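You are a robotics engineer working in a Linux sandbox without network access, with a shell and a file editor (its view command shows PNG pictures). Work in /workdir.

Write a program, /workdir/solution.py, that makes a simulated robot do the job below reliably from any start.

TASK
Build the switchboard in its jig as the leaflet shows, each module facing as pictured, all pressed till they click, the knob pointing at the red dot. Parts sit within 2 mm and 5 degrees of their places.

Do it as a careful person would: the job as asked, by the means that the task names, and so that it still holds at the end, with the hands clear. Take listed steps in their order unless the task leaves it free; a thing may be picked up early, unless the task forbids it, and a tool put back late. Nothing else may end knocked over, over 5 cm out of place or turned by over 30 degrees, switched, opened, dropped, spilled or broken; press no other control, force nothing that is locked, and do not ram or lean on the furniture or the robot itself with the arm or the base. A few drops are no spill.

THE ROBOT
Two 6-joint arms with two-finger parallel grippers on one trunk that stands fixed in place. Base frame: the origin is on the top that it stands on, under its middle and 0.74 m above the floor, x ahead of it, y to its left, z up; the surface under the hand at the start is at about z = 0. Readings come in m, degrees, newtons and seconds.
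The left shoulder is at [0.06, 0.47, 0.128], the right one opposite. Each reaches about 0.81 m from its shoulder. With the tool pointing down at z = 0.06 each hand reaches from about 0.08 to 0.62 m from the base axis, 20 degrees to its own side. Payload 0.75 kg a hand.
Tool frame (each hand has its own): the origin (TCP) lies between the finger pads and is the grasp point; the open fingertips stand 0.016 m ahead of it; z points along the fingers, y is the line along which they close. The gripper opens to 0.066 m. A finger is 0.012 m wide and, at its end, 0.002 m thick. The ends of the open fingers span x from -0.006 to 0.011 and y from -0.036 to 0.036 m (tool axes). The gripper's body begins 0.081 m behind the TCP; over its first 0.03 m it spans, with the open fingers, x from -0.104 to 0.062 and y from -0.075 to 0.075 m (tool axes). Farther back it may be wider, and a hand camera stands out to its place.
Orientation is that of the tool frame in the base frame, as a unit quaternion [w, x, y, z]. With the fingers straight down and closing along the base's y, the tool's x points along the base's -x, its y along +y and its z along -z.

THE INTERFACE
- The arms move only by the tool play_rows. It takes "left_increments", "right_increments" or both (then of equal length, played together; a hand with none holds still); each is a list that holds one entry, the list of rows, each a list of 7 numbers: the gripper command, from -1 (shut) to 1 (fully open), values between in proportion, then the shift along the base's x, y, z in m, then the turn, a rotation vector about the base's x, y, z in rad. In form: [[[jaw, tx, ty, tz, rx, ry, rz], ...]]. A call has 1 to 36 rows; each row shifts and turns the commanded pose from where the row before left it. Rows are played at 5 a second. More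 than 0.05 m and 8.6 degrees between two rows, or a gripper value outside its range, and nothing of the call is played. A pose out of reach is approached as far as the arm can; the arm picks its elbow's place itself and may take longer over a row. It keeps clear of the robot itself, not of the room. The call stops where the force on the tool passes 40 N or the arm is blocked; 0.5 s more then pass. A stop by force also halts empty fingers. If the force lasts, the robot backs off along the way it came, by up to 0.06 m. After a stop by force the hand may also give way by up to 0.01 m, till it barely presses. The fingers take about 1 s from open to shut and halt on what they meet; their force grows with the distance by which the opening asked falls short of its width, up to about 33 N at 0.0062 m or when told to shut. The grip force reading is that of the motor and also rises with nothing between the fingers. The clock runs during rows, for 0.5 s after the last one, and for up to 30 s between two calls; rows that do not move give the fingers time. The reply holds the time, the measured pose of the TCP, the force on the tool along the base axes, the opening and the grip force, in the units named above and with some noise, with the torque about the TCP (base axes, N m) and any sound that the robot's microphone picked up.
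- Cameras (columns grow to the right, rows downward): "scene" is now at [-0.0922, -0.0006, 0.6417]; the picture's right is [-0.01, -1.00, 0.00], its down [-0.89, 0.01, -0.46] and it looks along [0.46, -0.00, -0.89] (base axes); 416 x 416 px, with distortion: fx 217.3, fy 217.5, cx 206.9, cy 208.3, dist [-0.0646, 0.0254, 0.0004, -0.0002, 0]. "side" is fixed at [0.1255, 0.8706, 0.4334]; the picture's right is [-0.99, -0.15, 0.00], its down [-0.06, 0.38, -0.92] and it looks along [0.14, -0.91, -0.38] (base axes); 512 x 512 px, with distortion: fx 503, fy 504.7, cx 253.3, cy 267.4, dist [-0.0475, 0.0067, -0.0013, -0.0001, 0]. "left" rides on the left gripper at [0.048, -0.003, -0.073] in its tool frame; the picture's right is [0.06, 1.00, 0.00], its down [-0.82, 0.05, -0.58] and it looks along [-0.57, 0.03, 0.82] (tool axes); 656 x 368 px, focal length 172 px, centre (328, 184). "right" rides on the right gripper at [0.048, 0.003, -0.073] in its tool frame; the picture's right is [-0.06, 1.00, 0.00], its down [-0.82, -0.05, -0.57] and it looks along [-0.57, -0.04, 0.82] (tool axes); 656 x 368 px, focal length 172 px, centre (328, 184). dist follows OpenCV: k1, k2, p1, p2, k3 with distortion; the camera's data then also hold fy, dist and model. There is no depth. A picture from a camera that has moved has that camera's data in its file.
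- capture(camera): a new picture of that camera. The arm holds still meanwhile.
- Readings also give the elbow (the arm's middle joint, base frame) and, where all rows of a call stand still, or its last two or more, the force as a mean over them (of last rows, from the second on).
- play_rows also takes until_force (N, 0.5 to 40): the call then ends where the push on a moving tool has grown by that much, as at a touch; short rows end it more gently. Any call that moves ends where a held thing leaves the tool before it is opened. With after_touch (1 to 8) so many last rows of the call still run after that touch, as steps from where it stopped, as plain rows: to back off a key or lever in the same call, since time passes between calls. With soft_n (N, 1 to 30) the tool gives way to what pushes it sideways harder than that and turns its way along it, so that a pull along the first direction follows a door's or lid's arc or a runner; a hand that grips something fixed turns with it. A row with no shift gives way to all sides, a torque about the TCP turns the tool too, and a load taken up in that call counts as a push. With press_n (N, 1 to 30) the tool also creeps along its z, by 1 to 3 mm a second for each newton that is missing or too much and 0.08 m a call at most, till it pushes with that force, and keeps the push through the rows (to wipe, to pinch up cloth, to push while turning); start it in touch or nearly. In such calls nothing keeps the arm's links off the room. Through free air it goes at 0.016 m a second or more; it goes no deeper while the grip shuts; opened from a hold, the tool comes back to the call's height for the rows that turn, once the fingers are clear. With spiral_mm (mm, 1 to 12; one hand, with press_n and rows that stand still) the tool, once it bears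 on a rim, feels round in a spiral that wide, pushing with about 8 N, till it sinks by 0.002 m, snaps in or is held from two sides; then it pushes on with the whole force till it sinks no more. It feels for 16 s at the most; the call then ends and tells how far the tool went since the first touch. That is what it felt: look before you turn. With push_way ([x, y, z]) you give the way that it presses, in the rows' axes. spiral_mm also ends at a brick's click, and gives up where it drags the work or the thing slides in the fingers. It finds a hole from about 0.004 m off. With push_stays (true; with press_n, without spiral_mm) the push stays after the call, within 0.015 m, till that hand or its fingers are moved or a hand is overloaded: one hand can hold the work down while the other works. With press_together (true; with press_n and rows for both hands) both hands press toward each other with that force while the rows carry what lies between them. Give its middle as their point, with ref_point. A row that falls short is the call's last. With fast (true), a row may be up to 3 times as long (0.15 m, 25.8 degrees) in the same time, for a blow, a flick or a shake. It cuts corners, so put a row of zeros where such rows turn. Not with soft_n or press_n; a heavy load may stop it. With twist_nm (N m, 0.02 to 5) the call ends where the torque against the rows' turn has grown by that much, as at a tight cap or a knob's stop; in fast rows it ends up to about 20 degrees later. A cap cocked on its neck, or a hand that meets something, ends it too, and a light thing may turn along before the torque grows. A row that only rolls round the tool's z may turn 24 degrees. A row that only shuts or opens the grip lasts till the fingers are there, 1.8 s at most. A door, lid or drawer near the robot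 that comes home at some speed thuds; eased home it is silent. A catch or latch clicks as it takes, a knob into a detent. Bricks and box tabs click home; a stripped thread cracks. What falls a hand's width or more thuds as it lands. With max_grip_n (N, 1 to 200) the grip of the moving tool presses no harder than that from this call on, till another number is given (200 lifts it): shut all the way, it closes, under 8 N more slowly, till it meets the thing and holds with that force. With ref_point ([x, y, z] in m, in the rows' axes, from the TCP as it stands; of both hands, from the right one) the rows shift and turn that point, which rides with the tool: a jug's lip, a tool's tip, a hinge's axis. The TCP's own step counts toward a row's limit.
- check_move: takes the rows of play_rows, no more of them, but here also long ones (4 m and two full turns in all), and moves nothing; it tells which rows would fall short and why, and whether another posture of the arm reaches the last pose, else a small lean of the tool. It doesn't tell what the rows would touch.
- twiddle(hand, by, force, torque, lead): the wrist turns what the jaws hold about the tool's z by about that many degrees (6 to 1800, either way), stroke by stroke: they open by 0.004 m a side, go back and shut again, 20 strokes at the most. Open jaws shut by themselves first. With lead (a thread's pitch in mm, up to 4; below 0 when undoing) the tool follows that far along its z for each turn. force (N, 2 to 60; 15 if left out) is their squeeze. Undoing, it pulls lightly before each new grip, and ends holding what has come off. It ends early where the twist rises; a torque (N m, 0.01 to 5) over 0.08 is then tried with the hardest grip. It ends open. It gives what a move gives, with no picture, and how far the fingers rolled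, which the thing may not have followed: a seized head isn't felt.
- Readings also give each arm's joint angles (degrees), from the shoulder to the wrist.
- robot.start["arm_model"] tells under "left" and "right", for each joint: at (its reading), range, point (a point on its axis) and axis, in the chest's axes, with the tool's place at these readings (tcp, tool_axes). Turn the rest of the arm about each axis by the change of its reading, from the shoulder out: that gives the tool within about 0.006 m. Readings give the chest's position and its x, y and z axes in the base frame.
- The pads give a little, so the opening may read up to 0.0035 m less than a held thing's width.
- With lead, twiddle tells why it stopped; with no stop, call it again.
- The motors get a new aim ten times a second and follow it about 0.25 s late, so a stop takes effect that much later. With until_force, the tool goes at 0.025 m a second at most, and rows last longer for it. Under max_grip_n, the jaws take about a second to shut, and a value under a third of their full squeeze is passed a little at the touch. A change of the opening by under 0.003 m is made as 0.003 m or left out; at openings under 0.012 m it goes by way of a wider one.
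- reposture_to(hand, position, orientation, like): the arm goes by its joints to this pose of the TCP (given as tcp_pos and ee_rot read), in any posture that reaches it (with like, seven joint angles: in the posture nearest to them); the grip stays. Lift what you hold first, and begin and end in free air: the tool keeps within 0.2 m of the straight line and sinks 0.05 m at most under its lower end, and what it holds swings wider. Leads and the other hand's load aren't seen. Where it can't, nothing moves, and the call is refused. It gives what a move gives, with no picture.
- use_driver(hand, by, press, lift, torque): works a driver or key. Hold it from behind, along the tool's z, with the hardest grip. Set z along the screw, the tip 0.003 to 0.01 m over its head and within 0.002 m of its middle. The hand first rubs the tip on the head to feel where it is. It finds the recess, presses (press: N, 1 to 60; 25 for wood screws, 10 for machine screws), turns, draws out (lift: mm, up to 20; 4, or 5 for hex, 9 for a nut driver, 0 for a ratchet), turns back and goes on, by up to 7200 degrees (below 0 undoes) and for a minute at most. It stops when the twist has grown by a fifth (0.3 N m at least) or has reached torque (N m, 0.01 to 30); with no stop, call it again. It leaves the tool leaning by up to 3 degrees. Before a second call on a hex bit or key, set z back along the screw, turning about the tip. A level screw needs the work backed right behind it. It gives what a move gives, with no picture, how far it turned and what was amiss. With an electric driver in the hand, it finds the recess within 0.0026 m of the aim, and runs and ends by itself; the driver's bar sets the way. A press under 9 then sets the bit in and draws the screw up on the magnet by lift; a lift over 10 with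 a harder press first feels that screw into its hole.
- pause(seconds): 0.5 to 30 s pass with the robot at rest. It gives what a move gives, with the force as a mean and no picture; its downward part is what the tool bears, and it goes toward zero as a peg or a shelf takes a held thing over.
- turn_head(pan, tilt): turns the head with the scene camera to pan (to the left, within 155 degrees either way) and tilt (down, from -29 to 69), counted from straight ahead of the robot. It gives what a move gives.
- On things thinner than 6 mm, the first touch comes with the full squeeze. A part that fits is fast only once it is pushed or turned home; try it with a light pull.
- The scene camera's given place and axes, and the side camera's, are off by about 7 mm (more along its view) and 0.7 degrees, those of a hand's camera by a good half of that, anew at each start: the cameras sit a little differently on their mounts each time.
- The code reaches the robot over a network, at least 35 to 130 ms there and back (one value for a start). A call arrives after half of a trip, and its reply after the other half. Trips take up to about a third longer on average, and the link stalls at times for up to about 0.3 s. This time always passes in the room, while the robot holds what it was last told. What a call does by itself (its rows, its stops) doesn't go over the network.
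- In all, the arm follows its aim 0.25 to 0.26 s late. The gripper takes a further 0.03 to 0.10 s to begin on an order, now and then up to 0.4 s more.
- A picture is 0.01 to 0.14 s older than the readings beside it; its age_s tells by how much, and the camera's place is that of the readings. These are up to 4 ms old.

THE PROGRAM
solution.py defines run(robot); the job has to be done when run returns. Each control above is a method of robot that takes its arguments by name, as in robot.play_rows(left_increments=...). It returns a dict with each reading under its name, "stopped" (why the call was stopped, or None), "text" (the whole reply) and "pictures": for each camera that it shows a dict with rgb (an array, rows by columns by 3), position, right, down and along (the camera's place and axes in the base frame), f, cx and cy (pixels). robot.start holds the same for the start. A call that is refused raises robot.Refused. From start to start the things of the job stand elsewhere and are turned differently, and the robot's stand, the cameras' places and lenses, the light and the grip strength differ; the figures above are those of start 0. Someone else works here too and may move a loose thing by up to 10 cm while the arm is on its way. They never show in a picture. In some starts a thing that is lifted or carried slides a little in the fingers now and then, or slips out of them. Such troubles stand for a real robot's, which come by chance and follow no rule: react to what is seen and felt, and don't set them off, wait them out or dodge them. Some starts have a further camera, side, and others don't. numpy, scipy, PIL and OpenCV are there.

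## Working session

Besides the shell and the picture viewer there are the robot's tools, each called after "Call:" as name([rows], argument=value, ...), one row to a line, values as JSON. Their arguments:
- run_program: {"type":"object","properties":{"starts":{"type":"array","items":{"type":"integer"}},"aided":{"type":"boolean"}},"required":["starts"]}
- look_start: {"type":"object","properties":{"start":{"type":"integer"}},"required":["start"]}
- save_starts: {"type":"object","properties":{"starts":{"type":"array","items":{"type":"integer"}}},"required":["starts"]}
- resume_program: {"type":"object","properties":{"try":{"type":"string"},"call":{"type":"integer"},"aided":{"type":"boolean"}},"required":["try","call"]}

Start 0 reads:
clock: 0.0
left_tcp_pos: [0.3319, 0.1244, 0.2234]
left_ee_rot: [-0.003, 0.0, 1.0, 0.004]
left_force: [-0.9, 0.2, 0.4]
left_wrist_torque: [-0.07, 0.01, 0.04]
left_grip_width: 0.0659
left_gripper_force: 0.0
left_joint angles: [51.8, 16.7, 0.0, 68.6, 0.0, 95.5, 51.7]
left_elbow: [0.1483, 0.358, 0.398]
right_tcp_pos: [0.3228, -0.145, 0.2228]
right_ee_rot: [-0.004, -0.001, 1.0, -0.005]
right_force: [0.0, -1.1, -0.2]
right_wrist_torque: [0.01, -0.01, 0.01]
right_grip_width: 0.0659
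right_gripper_force: 0.0
right_joint angles: [51.0, 12.1, 0.0, 75.3, 0.0, 93.4, 50.9]
right_elbow: [0.136, -0.3758, 0.4091]
chest position: [-0.0001, -0.0, 0.1282]
chest axes: [[1.0, 0.0004, 0.0], [-0.0004, 1.0, 0.0], [0.0, 0.0, 1.0]]
head pan, tilt: [-0.5, 62.3]
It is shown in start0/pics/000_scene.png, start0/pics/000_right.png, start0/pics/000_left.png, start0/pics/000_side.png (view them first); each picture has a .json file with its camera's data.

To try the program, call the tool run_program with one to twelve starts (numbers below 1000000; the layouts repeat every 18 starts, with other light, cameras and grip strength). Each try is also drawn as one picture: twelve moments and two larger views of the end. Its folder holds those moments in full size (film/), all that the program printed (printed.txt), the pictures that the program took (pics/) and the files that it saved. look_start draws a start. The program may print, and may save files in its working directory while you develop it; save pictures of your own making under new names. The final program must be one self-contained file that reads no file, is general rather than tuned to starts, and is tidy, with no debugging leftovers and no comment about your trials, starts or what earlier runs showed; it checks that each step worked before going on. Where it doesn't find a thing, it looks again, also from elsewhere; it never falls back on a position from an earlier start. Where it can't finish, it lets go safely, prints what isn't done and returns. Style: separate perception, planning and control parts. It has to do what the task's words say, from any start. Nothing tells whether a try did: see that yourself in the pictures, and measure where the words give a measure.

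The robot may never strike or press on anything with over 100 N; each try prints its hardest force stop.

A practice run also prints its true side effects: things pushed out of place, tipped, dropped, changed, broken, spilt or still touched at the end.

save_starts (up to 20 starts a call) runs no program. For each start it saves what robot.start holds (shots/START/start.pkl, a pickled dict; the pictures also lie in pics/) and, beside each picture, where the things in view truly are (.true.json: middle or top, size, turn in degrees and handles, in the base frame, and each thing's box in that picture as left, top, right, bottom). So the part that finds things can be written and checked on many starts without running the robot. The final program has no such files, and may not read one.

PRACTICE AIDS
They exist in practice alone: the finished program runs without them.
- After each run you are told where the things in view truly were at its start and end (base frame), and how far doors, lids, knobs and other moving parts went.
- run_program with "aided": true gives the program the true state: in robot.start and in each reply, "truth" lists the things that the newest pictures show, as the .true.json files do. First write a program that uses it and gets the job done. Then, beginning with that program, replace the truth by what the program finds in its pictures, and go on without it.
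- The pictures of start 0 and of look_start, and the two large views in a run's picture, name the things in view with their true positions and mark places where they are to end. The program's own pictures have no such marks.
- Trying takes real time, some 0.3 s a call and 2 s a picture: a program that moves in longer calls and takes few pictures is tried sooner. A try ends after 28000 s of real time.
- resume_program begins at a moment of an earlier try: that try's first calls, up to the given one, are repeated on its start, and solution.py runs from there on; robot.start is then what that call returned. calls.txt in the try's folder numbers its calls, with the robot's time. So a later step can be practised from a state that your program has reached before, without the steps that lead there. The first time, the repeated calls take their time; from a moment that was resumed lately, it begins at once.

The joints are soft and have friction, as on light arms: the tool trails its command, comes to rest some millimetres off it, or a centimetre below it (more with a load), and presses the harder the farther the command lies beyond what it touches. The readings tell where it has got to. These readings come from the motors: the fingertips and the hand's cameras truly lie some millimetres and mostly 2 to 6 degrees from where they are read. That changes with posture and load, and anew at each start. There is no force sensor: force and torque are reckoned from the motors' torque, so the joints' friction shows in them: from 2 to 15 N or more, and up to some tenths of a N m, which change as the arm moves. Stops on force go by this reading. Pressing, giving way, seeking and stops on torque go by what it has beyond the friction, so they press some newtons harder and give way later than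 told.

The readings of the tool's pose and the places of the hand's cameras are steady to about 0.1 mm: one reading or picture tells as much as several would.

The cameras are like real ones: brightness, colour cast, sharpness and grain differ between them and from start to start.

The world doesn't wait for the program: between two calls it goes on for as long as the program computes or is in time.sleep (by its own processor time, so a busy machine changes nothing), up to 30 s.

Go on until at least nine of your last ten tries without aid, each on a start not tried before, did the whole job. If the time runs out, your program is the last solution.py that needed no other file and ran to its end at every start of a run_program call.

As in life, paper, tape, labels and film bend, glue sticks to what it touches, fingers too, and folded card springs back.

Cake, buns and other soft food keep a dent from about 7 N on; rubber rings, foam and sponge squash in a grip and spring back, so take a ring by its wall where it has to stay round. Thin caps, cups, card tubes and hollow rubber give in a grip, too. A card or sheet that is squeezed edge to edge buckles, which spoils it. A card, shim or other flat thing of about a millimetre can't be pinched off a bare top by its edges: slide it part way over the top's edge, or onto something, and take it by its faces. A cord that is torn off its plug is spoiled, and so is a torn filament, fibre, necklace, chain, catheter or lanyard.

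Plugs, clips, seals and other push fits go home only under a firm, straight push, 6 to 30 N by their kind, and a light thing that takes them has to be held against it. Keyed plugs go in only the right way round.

```bash
cd /workdir; ls -laR . | head -50; cat start0/pics/*.json; nproc; free -g; python3 -c "import cv2, scipy, numpy; print(cv2.__version__, scipy.__version__, numpy.__version__)"; pip list 2>/dev/null
```

```text
.:
total 16
drwxr-xr-x  4 agent agent 4096 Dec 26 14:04 .
drwxr-xr-x 22 root  root  4096 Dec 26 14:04 ..
drwxr-xr-x  2 agent agent 4096 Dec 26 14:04 pics
drwxr-xr-x  3 agent agent 4096 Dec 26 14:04 start0

./pics:
total 8
drwxr-xr-x 2 agent agent 4096 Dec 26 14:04 .
drwxr-xr-x 4 agent agent 4096 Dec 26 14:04 ..

./start0:
total 12
drwxr-xr-x 3 agent agent 4096 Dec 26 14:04 .
drwxr-xr-x 4 agent agent 4096 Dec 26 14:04 ..
drwxr-xr-x 2 agent agent 4096 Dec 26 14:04 pics

./start0/pics:
total 1244
drwxr-xr-x 2 agent agent   4096 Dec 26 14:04 .
drwxr-xr-x 3 agent agent   4096 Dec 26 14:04 ..
-rw-r--r-- 1 agent agent    197 Jan  1  1970 000_left.json
-rw-r--r-- 1 agent agent 296429 Jan  1  1970 000_left.png
-rw-r--r-- 1 agent agent    200 Jan  1  1970 000_right.json
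-rw-r--r-- 1 agent agent 336528 Jan  1  1970 000_right.png
-rw-r--r-- 1 agent agent    276 Jan  1  1970 000_scene.json
-rw-r--r-- 1 agent agent 230580 Jan  1  1970 000_scene.png
-rw-r--r-- 1 agent agent    278 Jan  1  1970 000_side.json
-rw-r--r-- 1 agent agent 373010 Jan  1  1970 000_side.png
{"position": [0.2849, 0.1213, 0.2963], "right": [-0.058, 0.9982, 0.0117], "down": [0.8209, 0.0411, 0.5695], "along": [0.5681, 0.0426, -0.8219], "f": 172.2, "cx": 328.0, "cy": 184.0, "age_s": 0.035}{"position": [0.2752, -0.1407, 0.2964], "right": [0.0595, 0.9982, -0.0098], "down": [0.822, -0.0434, 0.5678], "along": [0.5664, -0.0417, -0.8231], "f": 172.2, "cx": 328.0, "cy": 184.0, "age_s": 0.044}{"position": [-0.0922, -0.0006, 0.6417], "right": [-0.008, -1.0, 0.0], "down": [-0.8854, 0.0071, -0.4648], "along": [0.4647, -0.0037, -0.8854], "f": 217.3, "cx": 206.9, "cy": 208.3, "fy": 217.5, "dist": [-0.0646, 0.0254, 0.0004, -0.0002, 0], "model": "radial", "age_s": 0.041}{"position": [0.1255, 0.8706, 0.4334], "right": [-0.9881, -0.1541, 0.0], "down": [-0.0589, 0.3779, -0.924], "along": [0.1424, -0.9129, -0.3824], "f": 503.0, "cx": 253.3, "cy": 267.4, "fy": 504.7, "dist": [-0.0475, 0.0067, -0.0013, -0.0001, 0], "model": "radial", "age_s": 0.021}2
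               total        used        free      shared  buff/cache   available
Mem:               3           0           3           0           0           3
Swap:              0           0           0
4.12.0 1.16.1 2.3.5
```

View /workdir/start0/pics/000_scene.png

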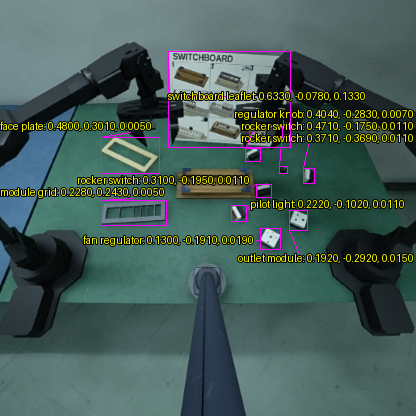

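View /workdir/start0/pics/000_right.png

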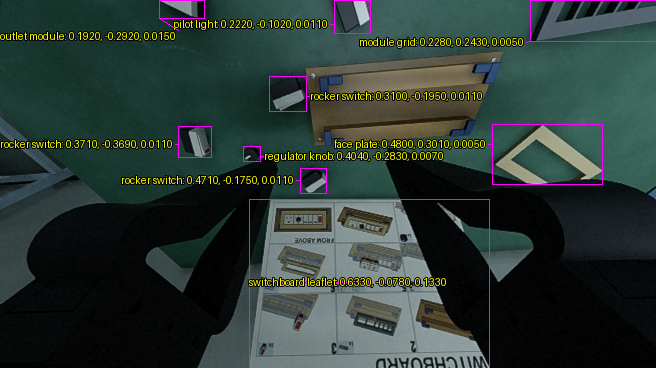

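View /workdir/start0/pics/000_left.png

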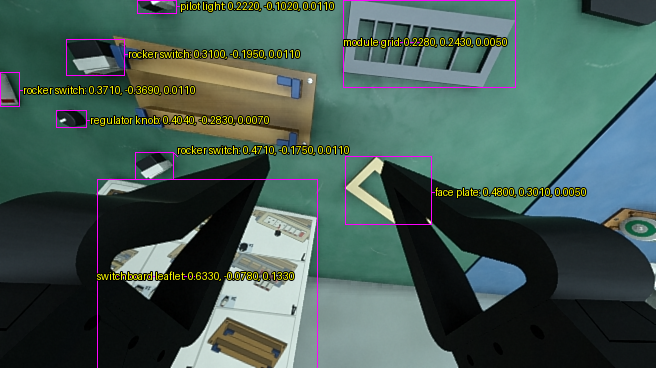

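View /workdir/start0/pics/000_side.png

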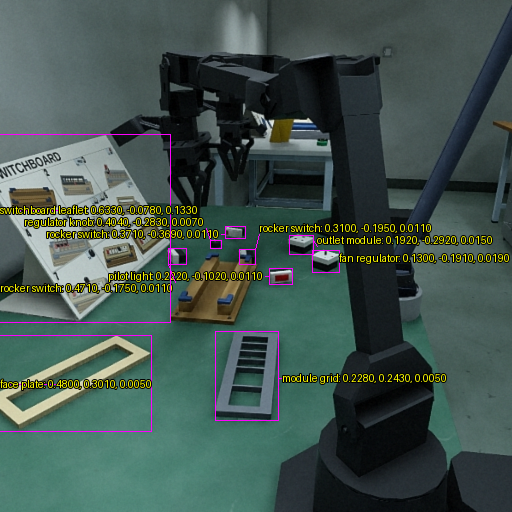

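Call:
save_starts(starts=[0,1,2,3,4,5,6,7,8,9,10,11,12,13,14,15,16,17])

```text
shots/0: start.pkl, pics/000_scene.true.json, pics/000_right.true.json, pics/000_left.true.json, pics/000_side.true.json
shots/1: start.pkl, pics/000_scene.true.json, pics/000_right.true.json, pics/000_left.true.json, pics/000_side.true.json
shots/2: start.pkl, pics/000_scene.true.json, pics/000_right.true.json, pics/000_left.true.json, pics/000_side.true.json
shots/3: start.pkl, pics/000_scene.true.json, pics/000_right.true.json, pics/000_left.true.json, pics/000_side.true.json
shots/4: start.pkl, pics/000_scene.true.json, pics/000_right.true.json, pics/000_left.true.json, pics/000_side.true.json
shots/5: start.pkl, pics/000_scene.true.json, pics/000_right.true.json, pics/000_left.true.json, pics/000_side.true.json
shots/6: start.pkl, pics/000_scene.true.json, pics/000_right.true.json, pics/000_left.true.json, pics/000_side.true.json
shots/7: start.pkl, pics/000_scene.true.json, pics/000_right.true.json, pics/000_left.true.json, pics/000_side.true.json
shots/8: start.pkl, pics/000_scene.true.json, pics/000_right.true.json, pics/000_left.true.json, pics/000_side.true.json
shots/9: start.pkl, pics/000_scene.true.json, pics/000_right.true.json, pics/000_left.true.json, pics/000_side.true.json
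shots/10: start.pkl, pics/000_scene.true.json, pics/000_right.true.json, pics/000_left.true.json, pics/000_side.true.json
shots/11: start.pkl, pics/000_scene.true.json, pics/000_right.true.json, pics/000_left.true.json, pics/000_side.true.json
shots/12: start.pkl, pics/000_scene.true.json, pics/000_right.true.json, pics/000_left.true.json, pics/000_side.true.json
shots/13: start.pkl, pics/000_scene.true.json, pics/000_right.true.json, pics/000_left.true.json, pics/000_side.true.json
shots/14: start.pkl, pics/000_scene.true.json, pics/000_right.true.json, pics/000_left.true.json, pics/000_side.true.json
shots/15: start.pkl, pics/000_scene.true.json, pics/000_right.true.json, pics/000_left.true.json, pics/000_side.true.json
shots/16: start.pkl, pics/000_scene.true.json, pics/000_right.true.json, pics/000_left.true.json, pics/000_side.true.json
shots/17: start.pkl, pics/000_scene.true.json, pics/000_right.true.json, pics/000_left.true.json, pics/000_side.true.json
```

```bash
cd /workdir; ls -R shots/0; cat shots/0/pics/000_scene.true.json; echo; python3 -c "
import pickle
d=pickle.load(open('shots/0/start.pkl','rb'))
for k,v in d.items():
    if k=='pictures':
        for c,p in v.items(): print(c,{a:(b if a!='rgb' else b.shape) for a,b in p.items()})
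    else: print(k,repr(v))
"
```

```text
shots/0:
pics
start.pkl

shots/0/pics:
000_left.json
000_left.png
000_left.true.json
000_right.json
000_right.png
000_right.true.json
000_scene.json
000_scene.png
000_scene.true.json
000_side.json
000_side.png
000_side.true.json
{"time_s": 0.0, "things": [{"name": "module grid", "centre": [0.228, 0.243, 0.005], "size": [0.208, 0.074, 0.01], "yaw": 94.0, "tilt": 0, "foot_top_z": [0.0, 0.01], "box": [101, 200, 166, 225]}, {"name": "pilot light", "centre": [0.222, -0.102, 0.011], "size": [0.022, 0.045, 0.032], "yaw": -67.0, "tilt": 85, "foot_top_z": [-0.002, 0.023], "box": [231, 205, 246, 221]}, {"name": "rocker switch", "centre": [0.31, -0.195, 0.011], "size": [0.022, 0.045, 0.034], "yaw": -166.0, "tilt": 85, "foot_top_z": [-0.002, 0.023], "box": [256, 184, 271, 197]}, {"name": "rocker switch", "centre": [0.371, -0.369, 0.011], "size": [0.022, 0.045, 0.034], "yaw": -105.0, "tilt": 85, "foot_top_z": [-0.002, 0.023], "box": [303, 168, 314, 183]}, {"name": "rocker switch", "centre": [0.471, -0.175, 0.011], "size": [0.022, 0.045, 0.034], "yaw": -147.0, "tilt": 85, "foot_top_z": [-0.002, 0.023], "box": [245, 148, 260, 161]}, {"name": "fan regulator", "centre": [0.13, -0.191, 0.019], "size": [0.045, 0.045, 0.038], "yaw": 57.0, "tilt": 0, "foot_top_z": [0.0, 0.038], "box": [260, 228, 280, 249]}, {"name": "outlet module", "centre": [0.192, -0.292, 0.015], "size": [0.045, 0.045, 0.03], "yaw": 153.0, "tilt": 0, "foot_top_z": [0.0, 0.03], "box": [289, 210, 307, 230]}, {"name": "regulator knob", "centre": [0.404, -0.283, 0.007], "size": [0.025, 0.025, 0.014], "yaw": -153.0, "tilt": 0, "foot_top_z": [0.0, 0.014], "box": [279, 166, 287, 173]}, {"name": "face plate", "centre": [0.48, 0.301, 0.005], "size": [0.218, 0.086, 0.009], "yaw": -120.0, "tilt":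 0, "foot_top_z": [0.0, 0.009], "box": [101, 137, 159, 173]}, {"name": "switchboard leaflet", "centre": [0.633, -0.078, 0.133], "size": [0.42, 0.193, 0.265], "yaw": -95.0, "tilt": 0, "foot_top_z": [0.0, 0.265], "box": [168, 51, 290, 147]}]}
stopped None
text 'clock: 0.0\nleft_tcp_pos: [0.3319, 0.1244, 0.2234]\nleft_ee_rot: [-0.003, 0.0, 1.0, 0.004]\nleft_force: [-0.9, 0.2, 0.4]\nleft_wrist_torque: [-0.07, 0.01, 0.04]\nleft_grip_width: 0.0659\nleft_gripper_force: 0.0\nleft_joint angles: [51.8, 16.7, 0.0, 68.6, 0.0, 95.5, 51.7]\nleft_elbow: [0.1483, 0.358, 0.398]\nright_tcp_pos: [0.3228, -0.145, 0.2228]\nright_ee_rot: [-0.004, -0.001, 1.0, -0.005]\nright_force: [0.0, -1.1, -0.2]\nright_wrist_torque: [0.01, -0.01, 0.01]\nright_grip_width: 0.0659\nright_gripper_force: 0.0\nright_joint angles: [51.0, 12.1, 0.0, 75.3, 0.0, 93.4, 50.9]\nright_elbow: [0.136, -0.3758, 0.4091]\nchest position: [-0.0001, -0.0, 0.1282]\nchest axes: [[1.0, 0.0004, 0.0], [-0.0004, 1.0, 0.0], [0.0, 0.0, 1.0]]\nhead pan, tilt: [-0.5, 62.3]'
clock 0.0
left_tcp_pos [0.3319, 0.1244, 0.2234]
left_ee_rot [-0.003, 0.0, 1.0, 0.004]
left_force [-0.9, 0.2, 0.4]
left_wrist_torque [-0.07, 0.01, 0.04]
left_grip_width 0.0659
left_gripper_force 0.0
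left_joint angles [51.8, 16.7, 0.0, 68.6, 0.0, 95.5, 51.7]
left_elbow [0.1483, 0.358, 0.398]
right_tcp_pos [0.3228, -0.145, 0.2228]
right_ee_rot [-0.004, -0.001, 1.0, -0.005]
right_force [0.0, -1.1, -0.2]
right_wrist_torque [0.01, -0.01, 0.01]
right_grip_width 0.0659
right_gripper_force 0.0
right_joint angles [51.0, 12.1, 0.0, 75.3, 0.0, 93.4, 50.9]
right_elbow [0.136, -0.3758, 0.4091]
chest position [-0.0001, -0.0, 0.1282]
chest axes [[1.0, 0.0004, 0.0], [-0.0004, 1.0, 0.0], [0.0, 0.0, 1.0]]
head pan, tilt [-0.5, 62.3]
scene {'position': array([-9.220e-02, -6.000e-04,  6.417e-01]), 'right': array([-0.008, -1.   ,  0.   ]), 'down': array([-0.8854,  0.0071, -0.4648]), 'along': array([ 0.4647, -0.0037, -0.8854]), 'f': 217.3, 'cx': 206.9, 'cy': 208.3, 'fy': 217.5, 'dist': array([-0.0646,  0.0254,  0.0004, -0.0002,  0.    ]), 'model': 'radial', 'age_s': 0.041, 'rgb': (416, 416, 3)}
right {'position': array([ 0.2752, -0.1407,  0.2964]), 'right': array([ 0.0595,  0.9982, -0.0098]), 'down': array([ 0.822 , -0.0434,  0.5678]), 'along': array([ 0.5664, -0.0417, -0.8231]), 'f': 172.2, 'cx': 328.0, 'cy': 184.0, 'age_s': 0.044, 'rgb': (368, 656, 3)}
left {'position': array([0.2849, 0.1213, 0.2963]), 'right': array([-0.058 ,  0.9982,  0.0117]), 'down': array([0.8209, 0.0411, 0.5695]), 'along': array([ 0.5681,  0.0426, -0.8219]), 'f': 172.2, 'cx': 328.0, 'cy': 184.0, 'age_s': 0.035, 'rgb': (368, 656, 3)}
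side {'position': array([0.1255, 0.8706, 0.4334]), 'right': array([-0.9881, -0.1541,  0.    ]), 'down': array([-0.0589,  0.3779, -0.924 ]), 'along': array([ 0.1424, -0.9129, -0.3824]), 'f': 503.0, 'cx': 253.3, 'cy': 267.4, 'fy': 504.7, 'dist': array([-0.0475,  0.0067, -0.0013, -0.0001,  0.    ]), 'model': 'radial', 'age_s': 0.021, 'rgb': (512, 512, 3)}
arm_model {'left': {'at': [51.8, 16.69, 0.0, 68.55, 0.01, 95.46, 51.7], 'range': [[-175.0, 175.0], [-104.0, 70.0], [0.0, 0.0], [2.0, 178.0], [-175.0, 175.0], [-105.0, 126.0], [-175.0, 175.0]], 'point': [[0.06, 0.47, -0.048], [0.06, 0.47, 0.0], [0.06, 0.47, 0.0], [0.1486, 0.3575, 0.2703], [0.2718, 0.2008, 0.2869], [0.3334, 0.1225, 0.2952], [0.3326, 0.1235, 0.1904]], 'axis': [[0.0, 0.0, -1.0], [0.7859, 0.6184, 0.0], [0.0, 0.0, 0.0], [0.7859, 0.6184, 0.0], [-0.6162, 0.7832, -0.0829], [0.7859, 0.6183, -0.0002], [0.0077, -0.0096, 0.9999]], 'slides': [False, False, False, False, False, False, False], 'tcp': [0.3319, 0.1244, 0.0954], 'tool_axes': [[-1.0, 0.001, 0.007], [0.0011, 1.0, 0.0096], [-0.007, 0.0096, -0.9999]]}, 'right': {'at': [51.0, 12.09, 0.0, 75.34, 0.04, 93.42, 50.91], 'range': [[-175.0, 175.0], [-104.0, 70.0], [0.0, 0.0], [2.0, 178.0], [-175.0, 175.0], [-105.0, 126.0], [-175.0, 175.0]], 'point': [[0.06, -0.47, -0.048], [0.06, -0.47, 0.0], [0.06, -0.47, 0.0], [0.1362, -0.3759, 0.2809], [0.2619, -0.2206, 0.2899], [0.3248, -0.143, 0.2944], [0.3237, -0.1442, 0.1897]], 'axis': [[0.0, 0.0, 1.0], [-0.7772, 0.6293, 0.0], [0.0, 0.0, 0.0], [-0.7772, 0.6293, 0.0], [0.6286, 0.7764, 0.045], [-0.7772, 0.6292, 0.0006], [-0.0098, -0.0111, -0.9999]], 'slides': [False, False, False, False, False, False, False], 'tcp': [0.3229, -0.1452, 0.0947], 'tool_axes': [[-1.0, -0.0008, 0.009], [-0.0009, 0.9999, -0.0111], [-0.009, -0.0111, -0.9999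]]}}
```

```bash
cd /workdir; mkdir -p tmp; cat > tmp/m.py <<'E'
import pickle, cv2, numpy as np, json
ims=[]
for s in range(18):
    d=pickle.load(open(f'shots/{s}/start.pkl','rb'))
    im=d['pictures']['scene']['rgb'][20:300,50:370]
    im=cv2.resize(im,None,fx=2,fy=2,interpolation=cv2.INTER_CUBIC)
    cv2.putText(im,str(s),(5,25),0,1,(255,255,0),2)
    ims.append(im)
    t=json.load(open(f'shots/{s}/pics/000_scene.true.json'))
    print(s, list(d['pictures']), d['left_tcp_pos'], d['right_tcp_pos'],d['pictures']['scene']['position'],d['head pan, tilt'])
    for o in t['things']: print('   ',o['name'],o['centre'],o['size'],o['yaw'],o['tilt'])
for k in range(3):
    g=np.vstack([np.hstack(ims[k*6+r*3:k*6+r*3+3]) for r in range(2)])
    cv2.imwrite(f'tmp/m{k}.png',g[:,:,::-1])
E
python3 tmp/m.py
```

```text
0 ['scene', 'right', 'left', 'side'] [0.3319, 0.1244, 0.2234] [0.3228, -0.145, 0.2228] [-9.220e-02 -6.000e-04  6.417e-01] [-0.5, 62.3]
    module grid [0.228, 0.243, 0.005] [0.208, 0.074, 0.01] 94.0 0
    pilot light [0.222, -0.102, 0.011] [0.022, 0.045, 0.032] -67.0 85
    rocker switch [0.31, -0.195, 0.011] [0.022, 0.045, 0.034] -166.0 85
    rocker switch [0.371, -0.369, 0.011] [0.022, 0.045, 0.034] -105.0 85
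    rocker switch [0.471, -0.175, 0.011] [0.022, 0.045, 0.034] -147.0 85
    fan regulator [0.13, -0.191, 0.019] [0.045, 0.045, 0.038] 57.0 0
    outlet module [0.192, -0.292, 0.015] [0.045, 0.045, 0.03] 153.0 0
    regulator knob [0.404, -0.283, 0.007] [0.025, 0.025, 0.014] -153.0 0
    face plate [0.48, 0.301, 0.005] [0.218, 0.086, 0.009] -120.0 0
    switchboard leaflet [0.633, -0.078, 0.133] [0.42, 0.193, 0.265] -95.0 0
1 ['scene', 'right', 'left', 'side'] [0.3378, 0.1069, 0.2228] [0.3134, -0.1653, 0.2688] [-0.1016 -0.0075  0.6346] [-7.3, 68.8]
    module grid [0.196, 0.241, 0.005] [0.208, 0.074, 0.01] 167.0 0
    pilot light [0.445, -0.025, 0.011] [0.022, 0.045, 0.032] -74.0 85
    rocker switch [0.175, -0.074, 0.011] [0.022, 0.045, 0.034] -167.0 85
    rocker switch [0.185, -0.318, 0.011] [0.022, 0.045, 0.034] -54.0 85
    rocker switch [0.344, -0.167, 0.011] [0.022, 0.045, 0.034] -36.0 85
    fan regulator [0.272, -0.401, 0.019] [0.045, 0.045, 0.038] 167.0 0
    outlet module [0.329, -0.26, 0.015] [0.045, 0.045, 0.03] -13.0 0
    regulator knob [0.413, -0.182, 0.007] [0.025, 0.025, 0.014] 56.0 0
    face plate [0.437, 0.157, 0.005] [0.218, 0.086, 0.009] 84.0 0
    switchboard leaflet [0.62, 0.029, 0.133] [0.42, 0.193, 0.265] -86.0 0
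2 ['scene', 'right', 'left', 'side'] [0.3759, 0.2542, 0.224] [0.2805, -0.0744, 0.2535] [-0.101   0.0035  0.6348] [3.4, 68.6]
    module grid [0.069, 0.174, 0.005] [0.208, 0.074, 0.01] 154.0 0
    pilot light [0.268, -0.388, 0.011] [0.022, 0.045, 0.032] -140.0 85
    rocker switch [0.083, -0.11, 0.011] [0.022, 0.045, 0.034] 6.0 85
    rocker switch [0.191, -0.29, 0.011] [0.022, 0.045, 0.034] -50.0 85
    rocker switch [0.294, -0.226, 0.011] [0.022, 0.045, 0.034] 91.0 85
    fan regulator [0.363, -0.273, 0.019] [0.045, 0.045, 0.038] -118.0 0
    outlet module [0.212, -0.143, 0.015] [0.045, 0.045, 0.03] -109.0 0
    regulator knob [0.357, 0.072, 0.007] [0.025, 0.025, 0.014] 76.0 0
    face plate [0.416, 0.39, 0.005] [0.218, 0.086, 0.009] -73.0 0
    switchboard leaflet [0.524, 0.012, 0.133] [0.42, 0.193, 0.265] -89.0 0
3 ['scene', 'right', 'left', 'side'] [0.3468, 0.0745, 0.2532] [0.3587, -0.2151, 0.2239] [-0.0922 -0.0059  0.642 ] [-4.9, 62.1]
    module grid [0.2, 0.296, 0.005] [0.208, 0.074, 0.01] -65.0 0
    pilot light [0.122, -0.296, 0.011] [0.022, 0.045, 0.032] 2.0 85
    rocker switch [0.366, -0.257, 0.011] [0.022, 0.045, 0.034] -89.0 85
    rocker switch [0.217, -0.415, 0.011] [0.022, 0.045, 0.034] 94.0 85
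    rocker switch [0.211, -0.216, 0.011] [0.022, 0.045, 0.034] -56.0 85
    fan regulator [0.392, -0.529, 0.019] [0.045, 0.045, 0.038] -63.0 0
    outlet module [0.44, -0.306, 0.015] [0.045, 0.045, 0.03] -18.0 0
    regulator knob [0.43, -0.187, 0.007] [0.025, 0.025, 0.014] 59.0 0
    face plate [0.55, 0.262, 0.005] [0.218, 0.086, 0.009] 4.0 0
    switchboard leaflet [0.623, -0.145, 0.133] [0.42, 0.193, 0.265] -95.0 0
4 ['scene', 'right', 'left', 'side'] [0.3197, 0.1528, 0.2237] [0.3248, -0.1409, 0.2232] [-0.1008 -0.0014  0.6349] [-1.3, 68.5]
    module grid [0.145, 0.244, 0.005] [0.208, 0.074, 0.01] -19.0 0
    pilot light [0.137, -0.208, 0.011] [0.022, 0.045, 0.032] -85.0 85
    rocker switch [0.29, -0.17, 0.011] [0.022, 0.045, 0.034] -114.0 85
    rocker switch [0.343, -0.444, 0.011] [0.022, 0.045, 0.034] 135.0 85
    rocker switch [0.425, -0.031, 0.011] [0.022, 0.045, 0.034] 82.0 85
    fan regulator [0.206, 0.012, 0.019] [0.045, 0.045, 0.038] 76.0 0
    outlet module [0.366, -0.272, 0.015] [0.045, 0.045, 0.03] 111.0 0
    regulator knob [0.45, -0.155, 0.007] [0.025, 0.025, 0.014] -162.0 0
    face plate [0.414, 0.338, 0.005] [0.218, 0.086, 0.009] 59.0 0
    switchboard leaflet [0.653, 0.086, 0.133] [0.42, 0.193, 0.265] -85.0 0
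5 ['scene', 'right', 'left', 'side'] [0.316, 0.1605, 0.2239] [0.3363, -0.1113, 0.2602] [-0.0938  0.0023  0.6403] [2.0, 63.5]
    module grid [0.097, 0.235, 0.005] [0.208, 0.074, 0.01] -168.0 0
    pilot light [0.21, 0.078, 0.011] [0.022, 0.045, 0.032] -172.0 85
    rocker switch [0.168, -0.053, 0.011] [0.022, 0.045, 0.034] -122.0 85
    rocker switch [0.236, -0.376, 0.011] [0.022, 0.045, 0.034] 9.0 85
    rocker switch [0.233, -0.104, 0.011] [0.022, 0.045, 0.034] -166.0 85
    fan regulator [0.351, -0.291, 0.019] [0.045, 0.045, 0.038] -108.0 0
    outlet module [0.388, -0.128, 0.015] [0.045, 0.045, 0.03] -83.0 0
    regulator knob [0.316, -0.09, 0.007] [0.025, 0.025, 0.014] -91.0 0
    face plate [0.401, 0.225, 0.005] [0.218, 0.086, 0.009] 98.0 0
    switchboard leaflet [0.604, -0.004, 0.133] [0.42, 0.193, 0.265] -98.0 0
6 ['scene', 'right', 'left', 'side'] [0.3057, 0.1799, 0.2903] [0.2847, -0.0505, 0.2492] [-0.0879  0.02    0.6487] [15.5, 56.7]
    module grid [0.232, 0.401, 0.005] [0.208, 0.074, 0.01] -132.0 0
    pilot light [0.03, -0.123, 0.011] [0.022, 0.045, 0.032] -174.0 85
    rocker switch [0.129, -0.082, 0.011] [0.022, 0.045, 0.034] 111.0 85
    rocker switch [0.187, -0.176, 0.011] [0.022, 0.045, 0.034] -10.0 85
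    rocker switch [0.289, -0.16, 0.011] [0.022, 0.045, 0.034] 21.0 85
    fan regulator [0.404, -0.062, 0.019] [0.045, 0.045, 0.038] -171.0 0
    outlet module [0.342, -0.275, 0.015] [0.045, 0.045, 0.03] -165.0 0
    regulator knob [0.39, -0.172, 0.007] [0.025, 0.025, 0.014] 109.0 0
    face plate [0.46, 0.342, 0.005] [0.218, 0.086, 0.009] -6.0 0
    switchboard leaflet [0.584, -0.004, 0.133] [0.42, 0.193, 0.265] -99.0 0
7 ['scene', 'right', 'left', 'side'] [0.3325, 0.1216, 0.2236] [0.3158, -0.1607, 0.2237] [-0.0856 -0.0105  0.6491] [-8.0, 56.4]
    module grid [0.17, 0.204, 0.005] [0.208, 0.074, 0.01] -129.0 0
    pilot light [0.377, -0.432, 0.011] [0.022, 0.045, 0.032] -154.0 85
    rocker switch [0.174, -0.065, 0.011] [0.022, 0.045, 0.034] 14.0 85
    rocker switch [0.008, -0.333, 0.011] [0.022, 0.045, 0.034] -99.0 85
    rocker switch [0.2, -0.181, 0.011] [0.022, 0.045, 0.034] 111.0 85
    fan regulator [0.212, -0.355, 0.019] [0.045, 0.045, 0.038] -54.0 0
    outlet module [0.31, -0.34, 0.015] [0.045, 0.045, 0.03] 9.0 0
    regulator knob [0.378, -0.188, 0.007] [0.025, 0.025, 0.014] 84.0 0
    face plate [0.47, 0.24, 0.005] [0.218, 0.086, 0.009] -54.0 0
    switchboard leaflet [0.586, -0.166, 0.133] [0.42, 0.193, 0.265] -93.0 0
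8 ['scene', 'right', 'left', 'side'] [0.346, 0.075, 0.2226] [0.3712, -0.3175, 0.2733] [-0.0895 -0.0007  0.6443] [-0.6, 60.1]
    module grid [0.094, 0.157, 0.005] [0.208, 0.074, 0.01] 89.0 0
    pilot light [0.127, -0.075, 0.011] [0.022, 0.045, 0.032] -176.0 85
    rocker switch [0.049, -0.137, 0.011] [0.022, 0.045, 0.034] -25.0 85
    rocker switch [0.269, -0.365, 0.011] [0.022, 0.045, 0.034] 90.0 85
    rocker switch [0.336, -0.21, 0.011] [0.022, 0.045, 0.034] -113.0 85
    fan regulator [0.422, -0.355, 0.019] [0.045, 0.045, 0.038] 161.0 0
    outlet module [0.183, -0.37, 0.015] [0.045, 0.045, 0.03] 7.0 0
    regulator knob [0.417, -0.279, 0.007] [0.025, 0.025, 0.014] -131.0 0
    face plate [0.371, 0.297, 0.005] [0.218, 0.086, 0.009] 135.0 0
    switchboard leaflet [0.558, -0.087, 0.133] [0.42, 0.193, 0.265] -88.0 0
9 ['scene', 'right', 'left', 'side'] [0.3296, 0.1301, 0.2231] [0.3107, -0.1693, 0.2448] [-0.0822  0.0073  0.6525] [5.4, 53.9]
    module grid [0.164, 0.186, 0.005] [0.208, 0.074, 0.01] 77.0 0
    pilot light [0.48, -0.114, 0.011] [0.022, 0.045, 0.032] -93.0 85
    rocker switch [0.224, -0.164, 0.011] [0.022, 0.045, 0.034] 78.0 85
    rocker switch [0.163, -0.299, 0.011] [0.022, 0.045, 0.034] 64.0 85
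    rocker switch [0.34, -0.184, 0.011] [0.022, 0.045, 0.034] 94.0 85
    fan regulator [0.354, -0.287, 0.019] [0.045, 0.045, 0.038] -69.0 0
    outlet module [0.453, -0.288, 0.015] [0.045, 0.045, 0.03] -87.0 0
    regulator knob [0.407, -0.17, 0.007] [0.025, 0.025, 0.014] 67.0 0
    face plate [0.38, 0.411, 0.005] [0.218, 0.086, 0.009] -107.0 0
    switchboard leaflet [0.646, 0.035, 0.133] [0.42, 0.193, 0.265] -93.0 0
10 ['scene', 'right', 'left', 'side'] [0.3203, 0.1523, 0.2233] [0.3652, -0.204, 0.2233] [-0.0842  0.0042  0.65  ] [3.2, 55.7]
    module grid [0.15, 0.081, 0.005] [0.208, 0.074, 0.01] 79.0 0
    pilot light [0.279, -0.337, 0.011] [0.022, 0.045, 0.032] 148.0 85
    rocker switch [0.22, -0.203, 0.011] [0.022, 0.045, 0.034] 132.0 85
    rocker switch [0.129, -0.341, 0.011] [0.022, 0.045, 0.034] 54.0 85
    rocker switch [0.322, -0.171, 0.011] [0.022, 0.045, 0.034] 98.0 85
    fan regulator [0.479, -0.334, 0.019] [0.045, 0.045, 0.038] -92.0 0
    outlet module [0.404, -0.238, 0.015] [0.045, 0.045, 0.03] -117.0 0
    regulator knob [0.486, -0.257, 0.007] [0.025, 0.025, 0.014] 142.0 0
    face plate [0.473, 0.422, 0.005] [0.218, 0.086, 0.009] -50.0 0
    switchboard leaflet [0.636, -0.046, 0.133] [0.42, 0.193, 0.265] -94.0 0
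11 ['scene', 'right', 'left', 'side'] [0.3263, 0.1385, 0.2231] [0.317, -0.1595, 0.263] [-0.0914 -0.0035  0.6426] [-2.9, 61.6]
    module grid [0.138, 0.193, 0.005] [0.208, 0.074, 0.01] -166.0 0
    pilot light [0.148, -0.005, 0.011] [0.022, 0.045, 0.032] -124.0 85
    rocker switch [0.179, -0.256, 0.011] [0.022, 0.045, 0.034] -68.0 85
    rocker switch [0.292, -0.329, 0.011] [0.022, 0.045, 0.034] -157.0 85
    rocker switch [0.281, -0.19, 0.011] [0.022, 0.045, 0.034] 13.0 85
    fan regulator [0.349, -0.485, 0.019] [0.045, 0.045, 0.038] -8.0 0
    outlet module [0.379, -0.275, 0.015] [0.045, 0.045, 0.03] 97.0 0
    regulator knob [0.409, 0.013, 0.007] [0.025, 0.025, 0.014] -169.0 0
    face plate [0.347, 0.389, 0.005] [0.218, 0.086, 0.009] 10.0 0
    switchboard leaflet [0.552, -0.031, 0.133] [0.42, 0.193, 0.265] -89.0 0
12 ['scene', 'right', 'left', 'side'] [0.37, 0.1955, 0.2235] [0.3244, -0.1419, 0.2235] [-0.0878  0.0015  0.646 ] [1.2, 58.8]
    module grid [0.106, 0.272, 0.005] [0.208, 0.074, 0.01] 139.0 0
    pilot light [0.18, -0.197, 0.011] [0.022, 0.045, 0.032] -101.0 85
    rocker switch [0.145, -0.128, 0.011] [0.022, 0.045, 0.034] -56.0 85
    rocker switch [0.226, -0.419, 0.017] [0.022, 0.045, 0.034] 58.0 0
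    rocker switch [0.418, -0.135, 0.011] [0.022, 0.045, 0.034] 77.0 85
    fan regulator [0.345, -0.384, 0.019] [0.045, 0.045, 0.038] -140.0 0
    outlet module [0.382, -0.234, 0.015] [0.045, 0.045, 0.03] -35.0 0
    regulator knob [0.442, -0.011, 0.007] [0.025, 0.025, 0.014] 178.0 0
    face plate [0.346, 0.325, 0.005] [0.218, 0.086, 0.009] -128.0 0
    switchboard leaflet [0.618, -0.095, 0.133] [0.42, 0.193, 0.265] -88.0 0
13 ['scene', 'right', 'left', 'side'] [0.3493, 0.0596, 0.2223] [0.3692, -0.1966, 0.2231] [-0.0969 -0.0122  0.6387] [-10.9, 64.9]
    module grid [0.151, 0.255, 0.005] [0.208, 0.074, 0.01] 149.0 0
    pilot light [0.463, -0.228, 0.011] [0.022, 0.045, 0.032] 115.0 85
    rocker switch [0.233, -0.259, 0.011] [0.022, 0.045, 0.034] -33.0 85
    rocker switch [0.322, -0.436, 0.011] [0.022, 0.045, 0.034] 136.0 85
    rocker switch [0.457, -0.103, 0.011] [0.022, 0.045, 0.034] 103.0 85
    fan regulator [0.287, -0.53, 0.019] [0.045, 0.045, 0.038] -26.0 0
    outlet module [0.339, -0.316, 0.015] [0.045, 0.045, 0.03] -82.0 0
    regulator knob [0.473, -0.377, 0.007] [0.025, 0.025, 0.014] -23.0 0
    face plate [0.502, 0.204, 0.005] [0.218, 0.086, 0.009] -88.0 0
    switchboard leaflet [0.611, -0.172, 0.133] [0.42, 0.193, 0.265] -88.0 0
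14 ['scene', 'right', 'left', 'side'] [0.3299, 0.1301, 0.2668] [0.322, -0.1482, 0.2234] [-0.097  -0.0039  0.6377] [-3.6, 65.8]
    module grid [0.39, -0.211, 0.005] [0.208, 0.074, 0.01] -15.0 0
    pilot light [0.216, 0.348, 0.011] [0.022, 0.045, 0.032] 116.0 85
    rocker switch [0.289, 0.133, 0.011] [0.022, 0.045, 0.034] 56.0 85
    rocker switch [0.259, 0.227, 0.011] [0.022, 0.045, 0.034] 177.0 85
    rocker switch [0.18, 0.146, 0.011] [0.022, 0.045, 0.034] 171.0 85
    fan regulator [-0.006, 0.157, 0.019] [0.045, 0.045, 0.038] -142.0 0
    outlet module [0.132, 0.223, 0.015] [0.045, 0.045, 0.03] -81.0 0
    regulator knob [0.046, 0.293, 0.007] [0.025, 0.025, 0.014] -57.0 0
    face plate [0.131, -0.273, 0.005] [0.218, 0.086, 0.009] 163.0 0
15 ['scene', 'right', 'left', 'side'] [0.349, 0.0614, 0.2223] [0.3651, -0.2545, 0.224] [-0.0992 -0.0058  0.6362] [-5.4, 67.2]
    module grid [0.145, 0.102, 0.005] [0.208, 0.074, 0.01] 2.0 0
    pilot light [0.494, -0.356, 0.011] [0.022, 0.045, 0.032] -117.0 85
    rocker switch [0.175, -0.085, 0.011] [0.022, 0.045, 0.034] 23.0 85
    rocker switch [0.201, -0.416, 0.011] [0.022, 0.045, 0.034] -134.0 85
    rocker switch [0.229, -0.219, 0.011] [0.022, 0.045, 0.034] -152.0 85
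    fan regulator [0.474, -0.482, 0.019] [0.045, 0.045, 0.038] -137.0 0
    outlet module [0.351, -0.374, 0.015] [0.045, 0.045, 0.03] 6.0 0
    regulator knob [0.439, -0.19, 0.007] [0.025, 0.025, 0.014] 167.0 0
    face plate [0.247, 0.329, 0.005] [0.218, 0.086, 0.009] 177.0 0
    switchboard leaflet [0.667, -0.156, 0.133] [0.42, 0.193, 0.265] -86.0 0
16 ['scene', 'right', 'left', 'side'] [0.3019, 0.1859, 0.27] [0.3298, -0.1297, 0.2237] [-9.690e-02  4.000e-04  6.377e-01] [0.4, 65.8]
    module grid [0.101, 0.167, 0.005] [0.208, 0.074, 0.01] -76.0 0
    pilot light [0.114, -0.153, 0.011] [0.022, 0.045, 0.032] 12.0 85
    rocker switch [0.142, -0.078, 0.011] [0.022, 0.045, 0.034] 17.0 85
    rocker switch [0.056, -0.304, 0.017] [0.022, 0.045, 0.034] 104.0 0
    rocker switch [0.214, -0.16, 0.011] [0.022, 0.045, 0.034] -133.0 85
    fan regulator [0.255, -0.292, 0.019] [0.045, 0.045, 0.038] 90.0 0
    outlet module [0.369, -0.166, 0.015] [0.045, 0.045, 0.03] -122.0 0
    regulator knob [0.371, -0.024, 0.007] [0.025, 0.025, 0.014] -163.0 0
    face plate [0.265, 0.311, 0.005] [0.218, 0.086, 0.009] -96.0 0
    switchboard leaflet [0.522, 0.152, 0.133] [0.42, 0.193, 0.265] -86.0 0
17 ['scene', 'right', 'left', 'side'] [0.32, 0.27, 0.2703] [0.3516, -0.0443, 0.2222] [-0.0938  0.0044  0.6404] [3.8, 63.4]
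    module grid [0.146, 0.301, 0.005] [0.208, 0.074, 0.01] -8.0 0
    pilot light [0.239, -0.223, 0.011] [0.022, 0.045, 0.032] 4.0 85
    rocker switch [0.227, -0.037, 0.011] [0.022, 0.045, 0.034] 150.0 85
    rocker switch [0.212, -0.375, 0.011] [0.022, 0.045, 0.034] -88.0 85
    rocker switch [0.259, -0.137, 0.011] [0.022, 0.045, 0.034] 177.0 85
    fan regulator [0.408, -0.363, 0.019] [0.045, 0.045, 0.038] 123.0 0
    outlet module [0.392, -0.247, 0.015] [0.045, 0.045, 0.03] -84.0 0
    regulator knob [0.33, -0.135, 0.007] [0.025, 0.025, 0.014] -175.0 0
    face plate [0.401, 0.403, 0.005] [0.218, 0.086, 0.009] -90.0 0
    switchboard leaflet [0.582, -0.069, 0.133] [0.42, 0.193, 0.265] -98.0 0
```

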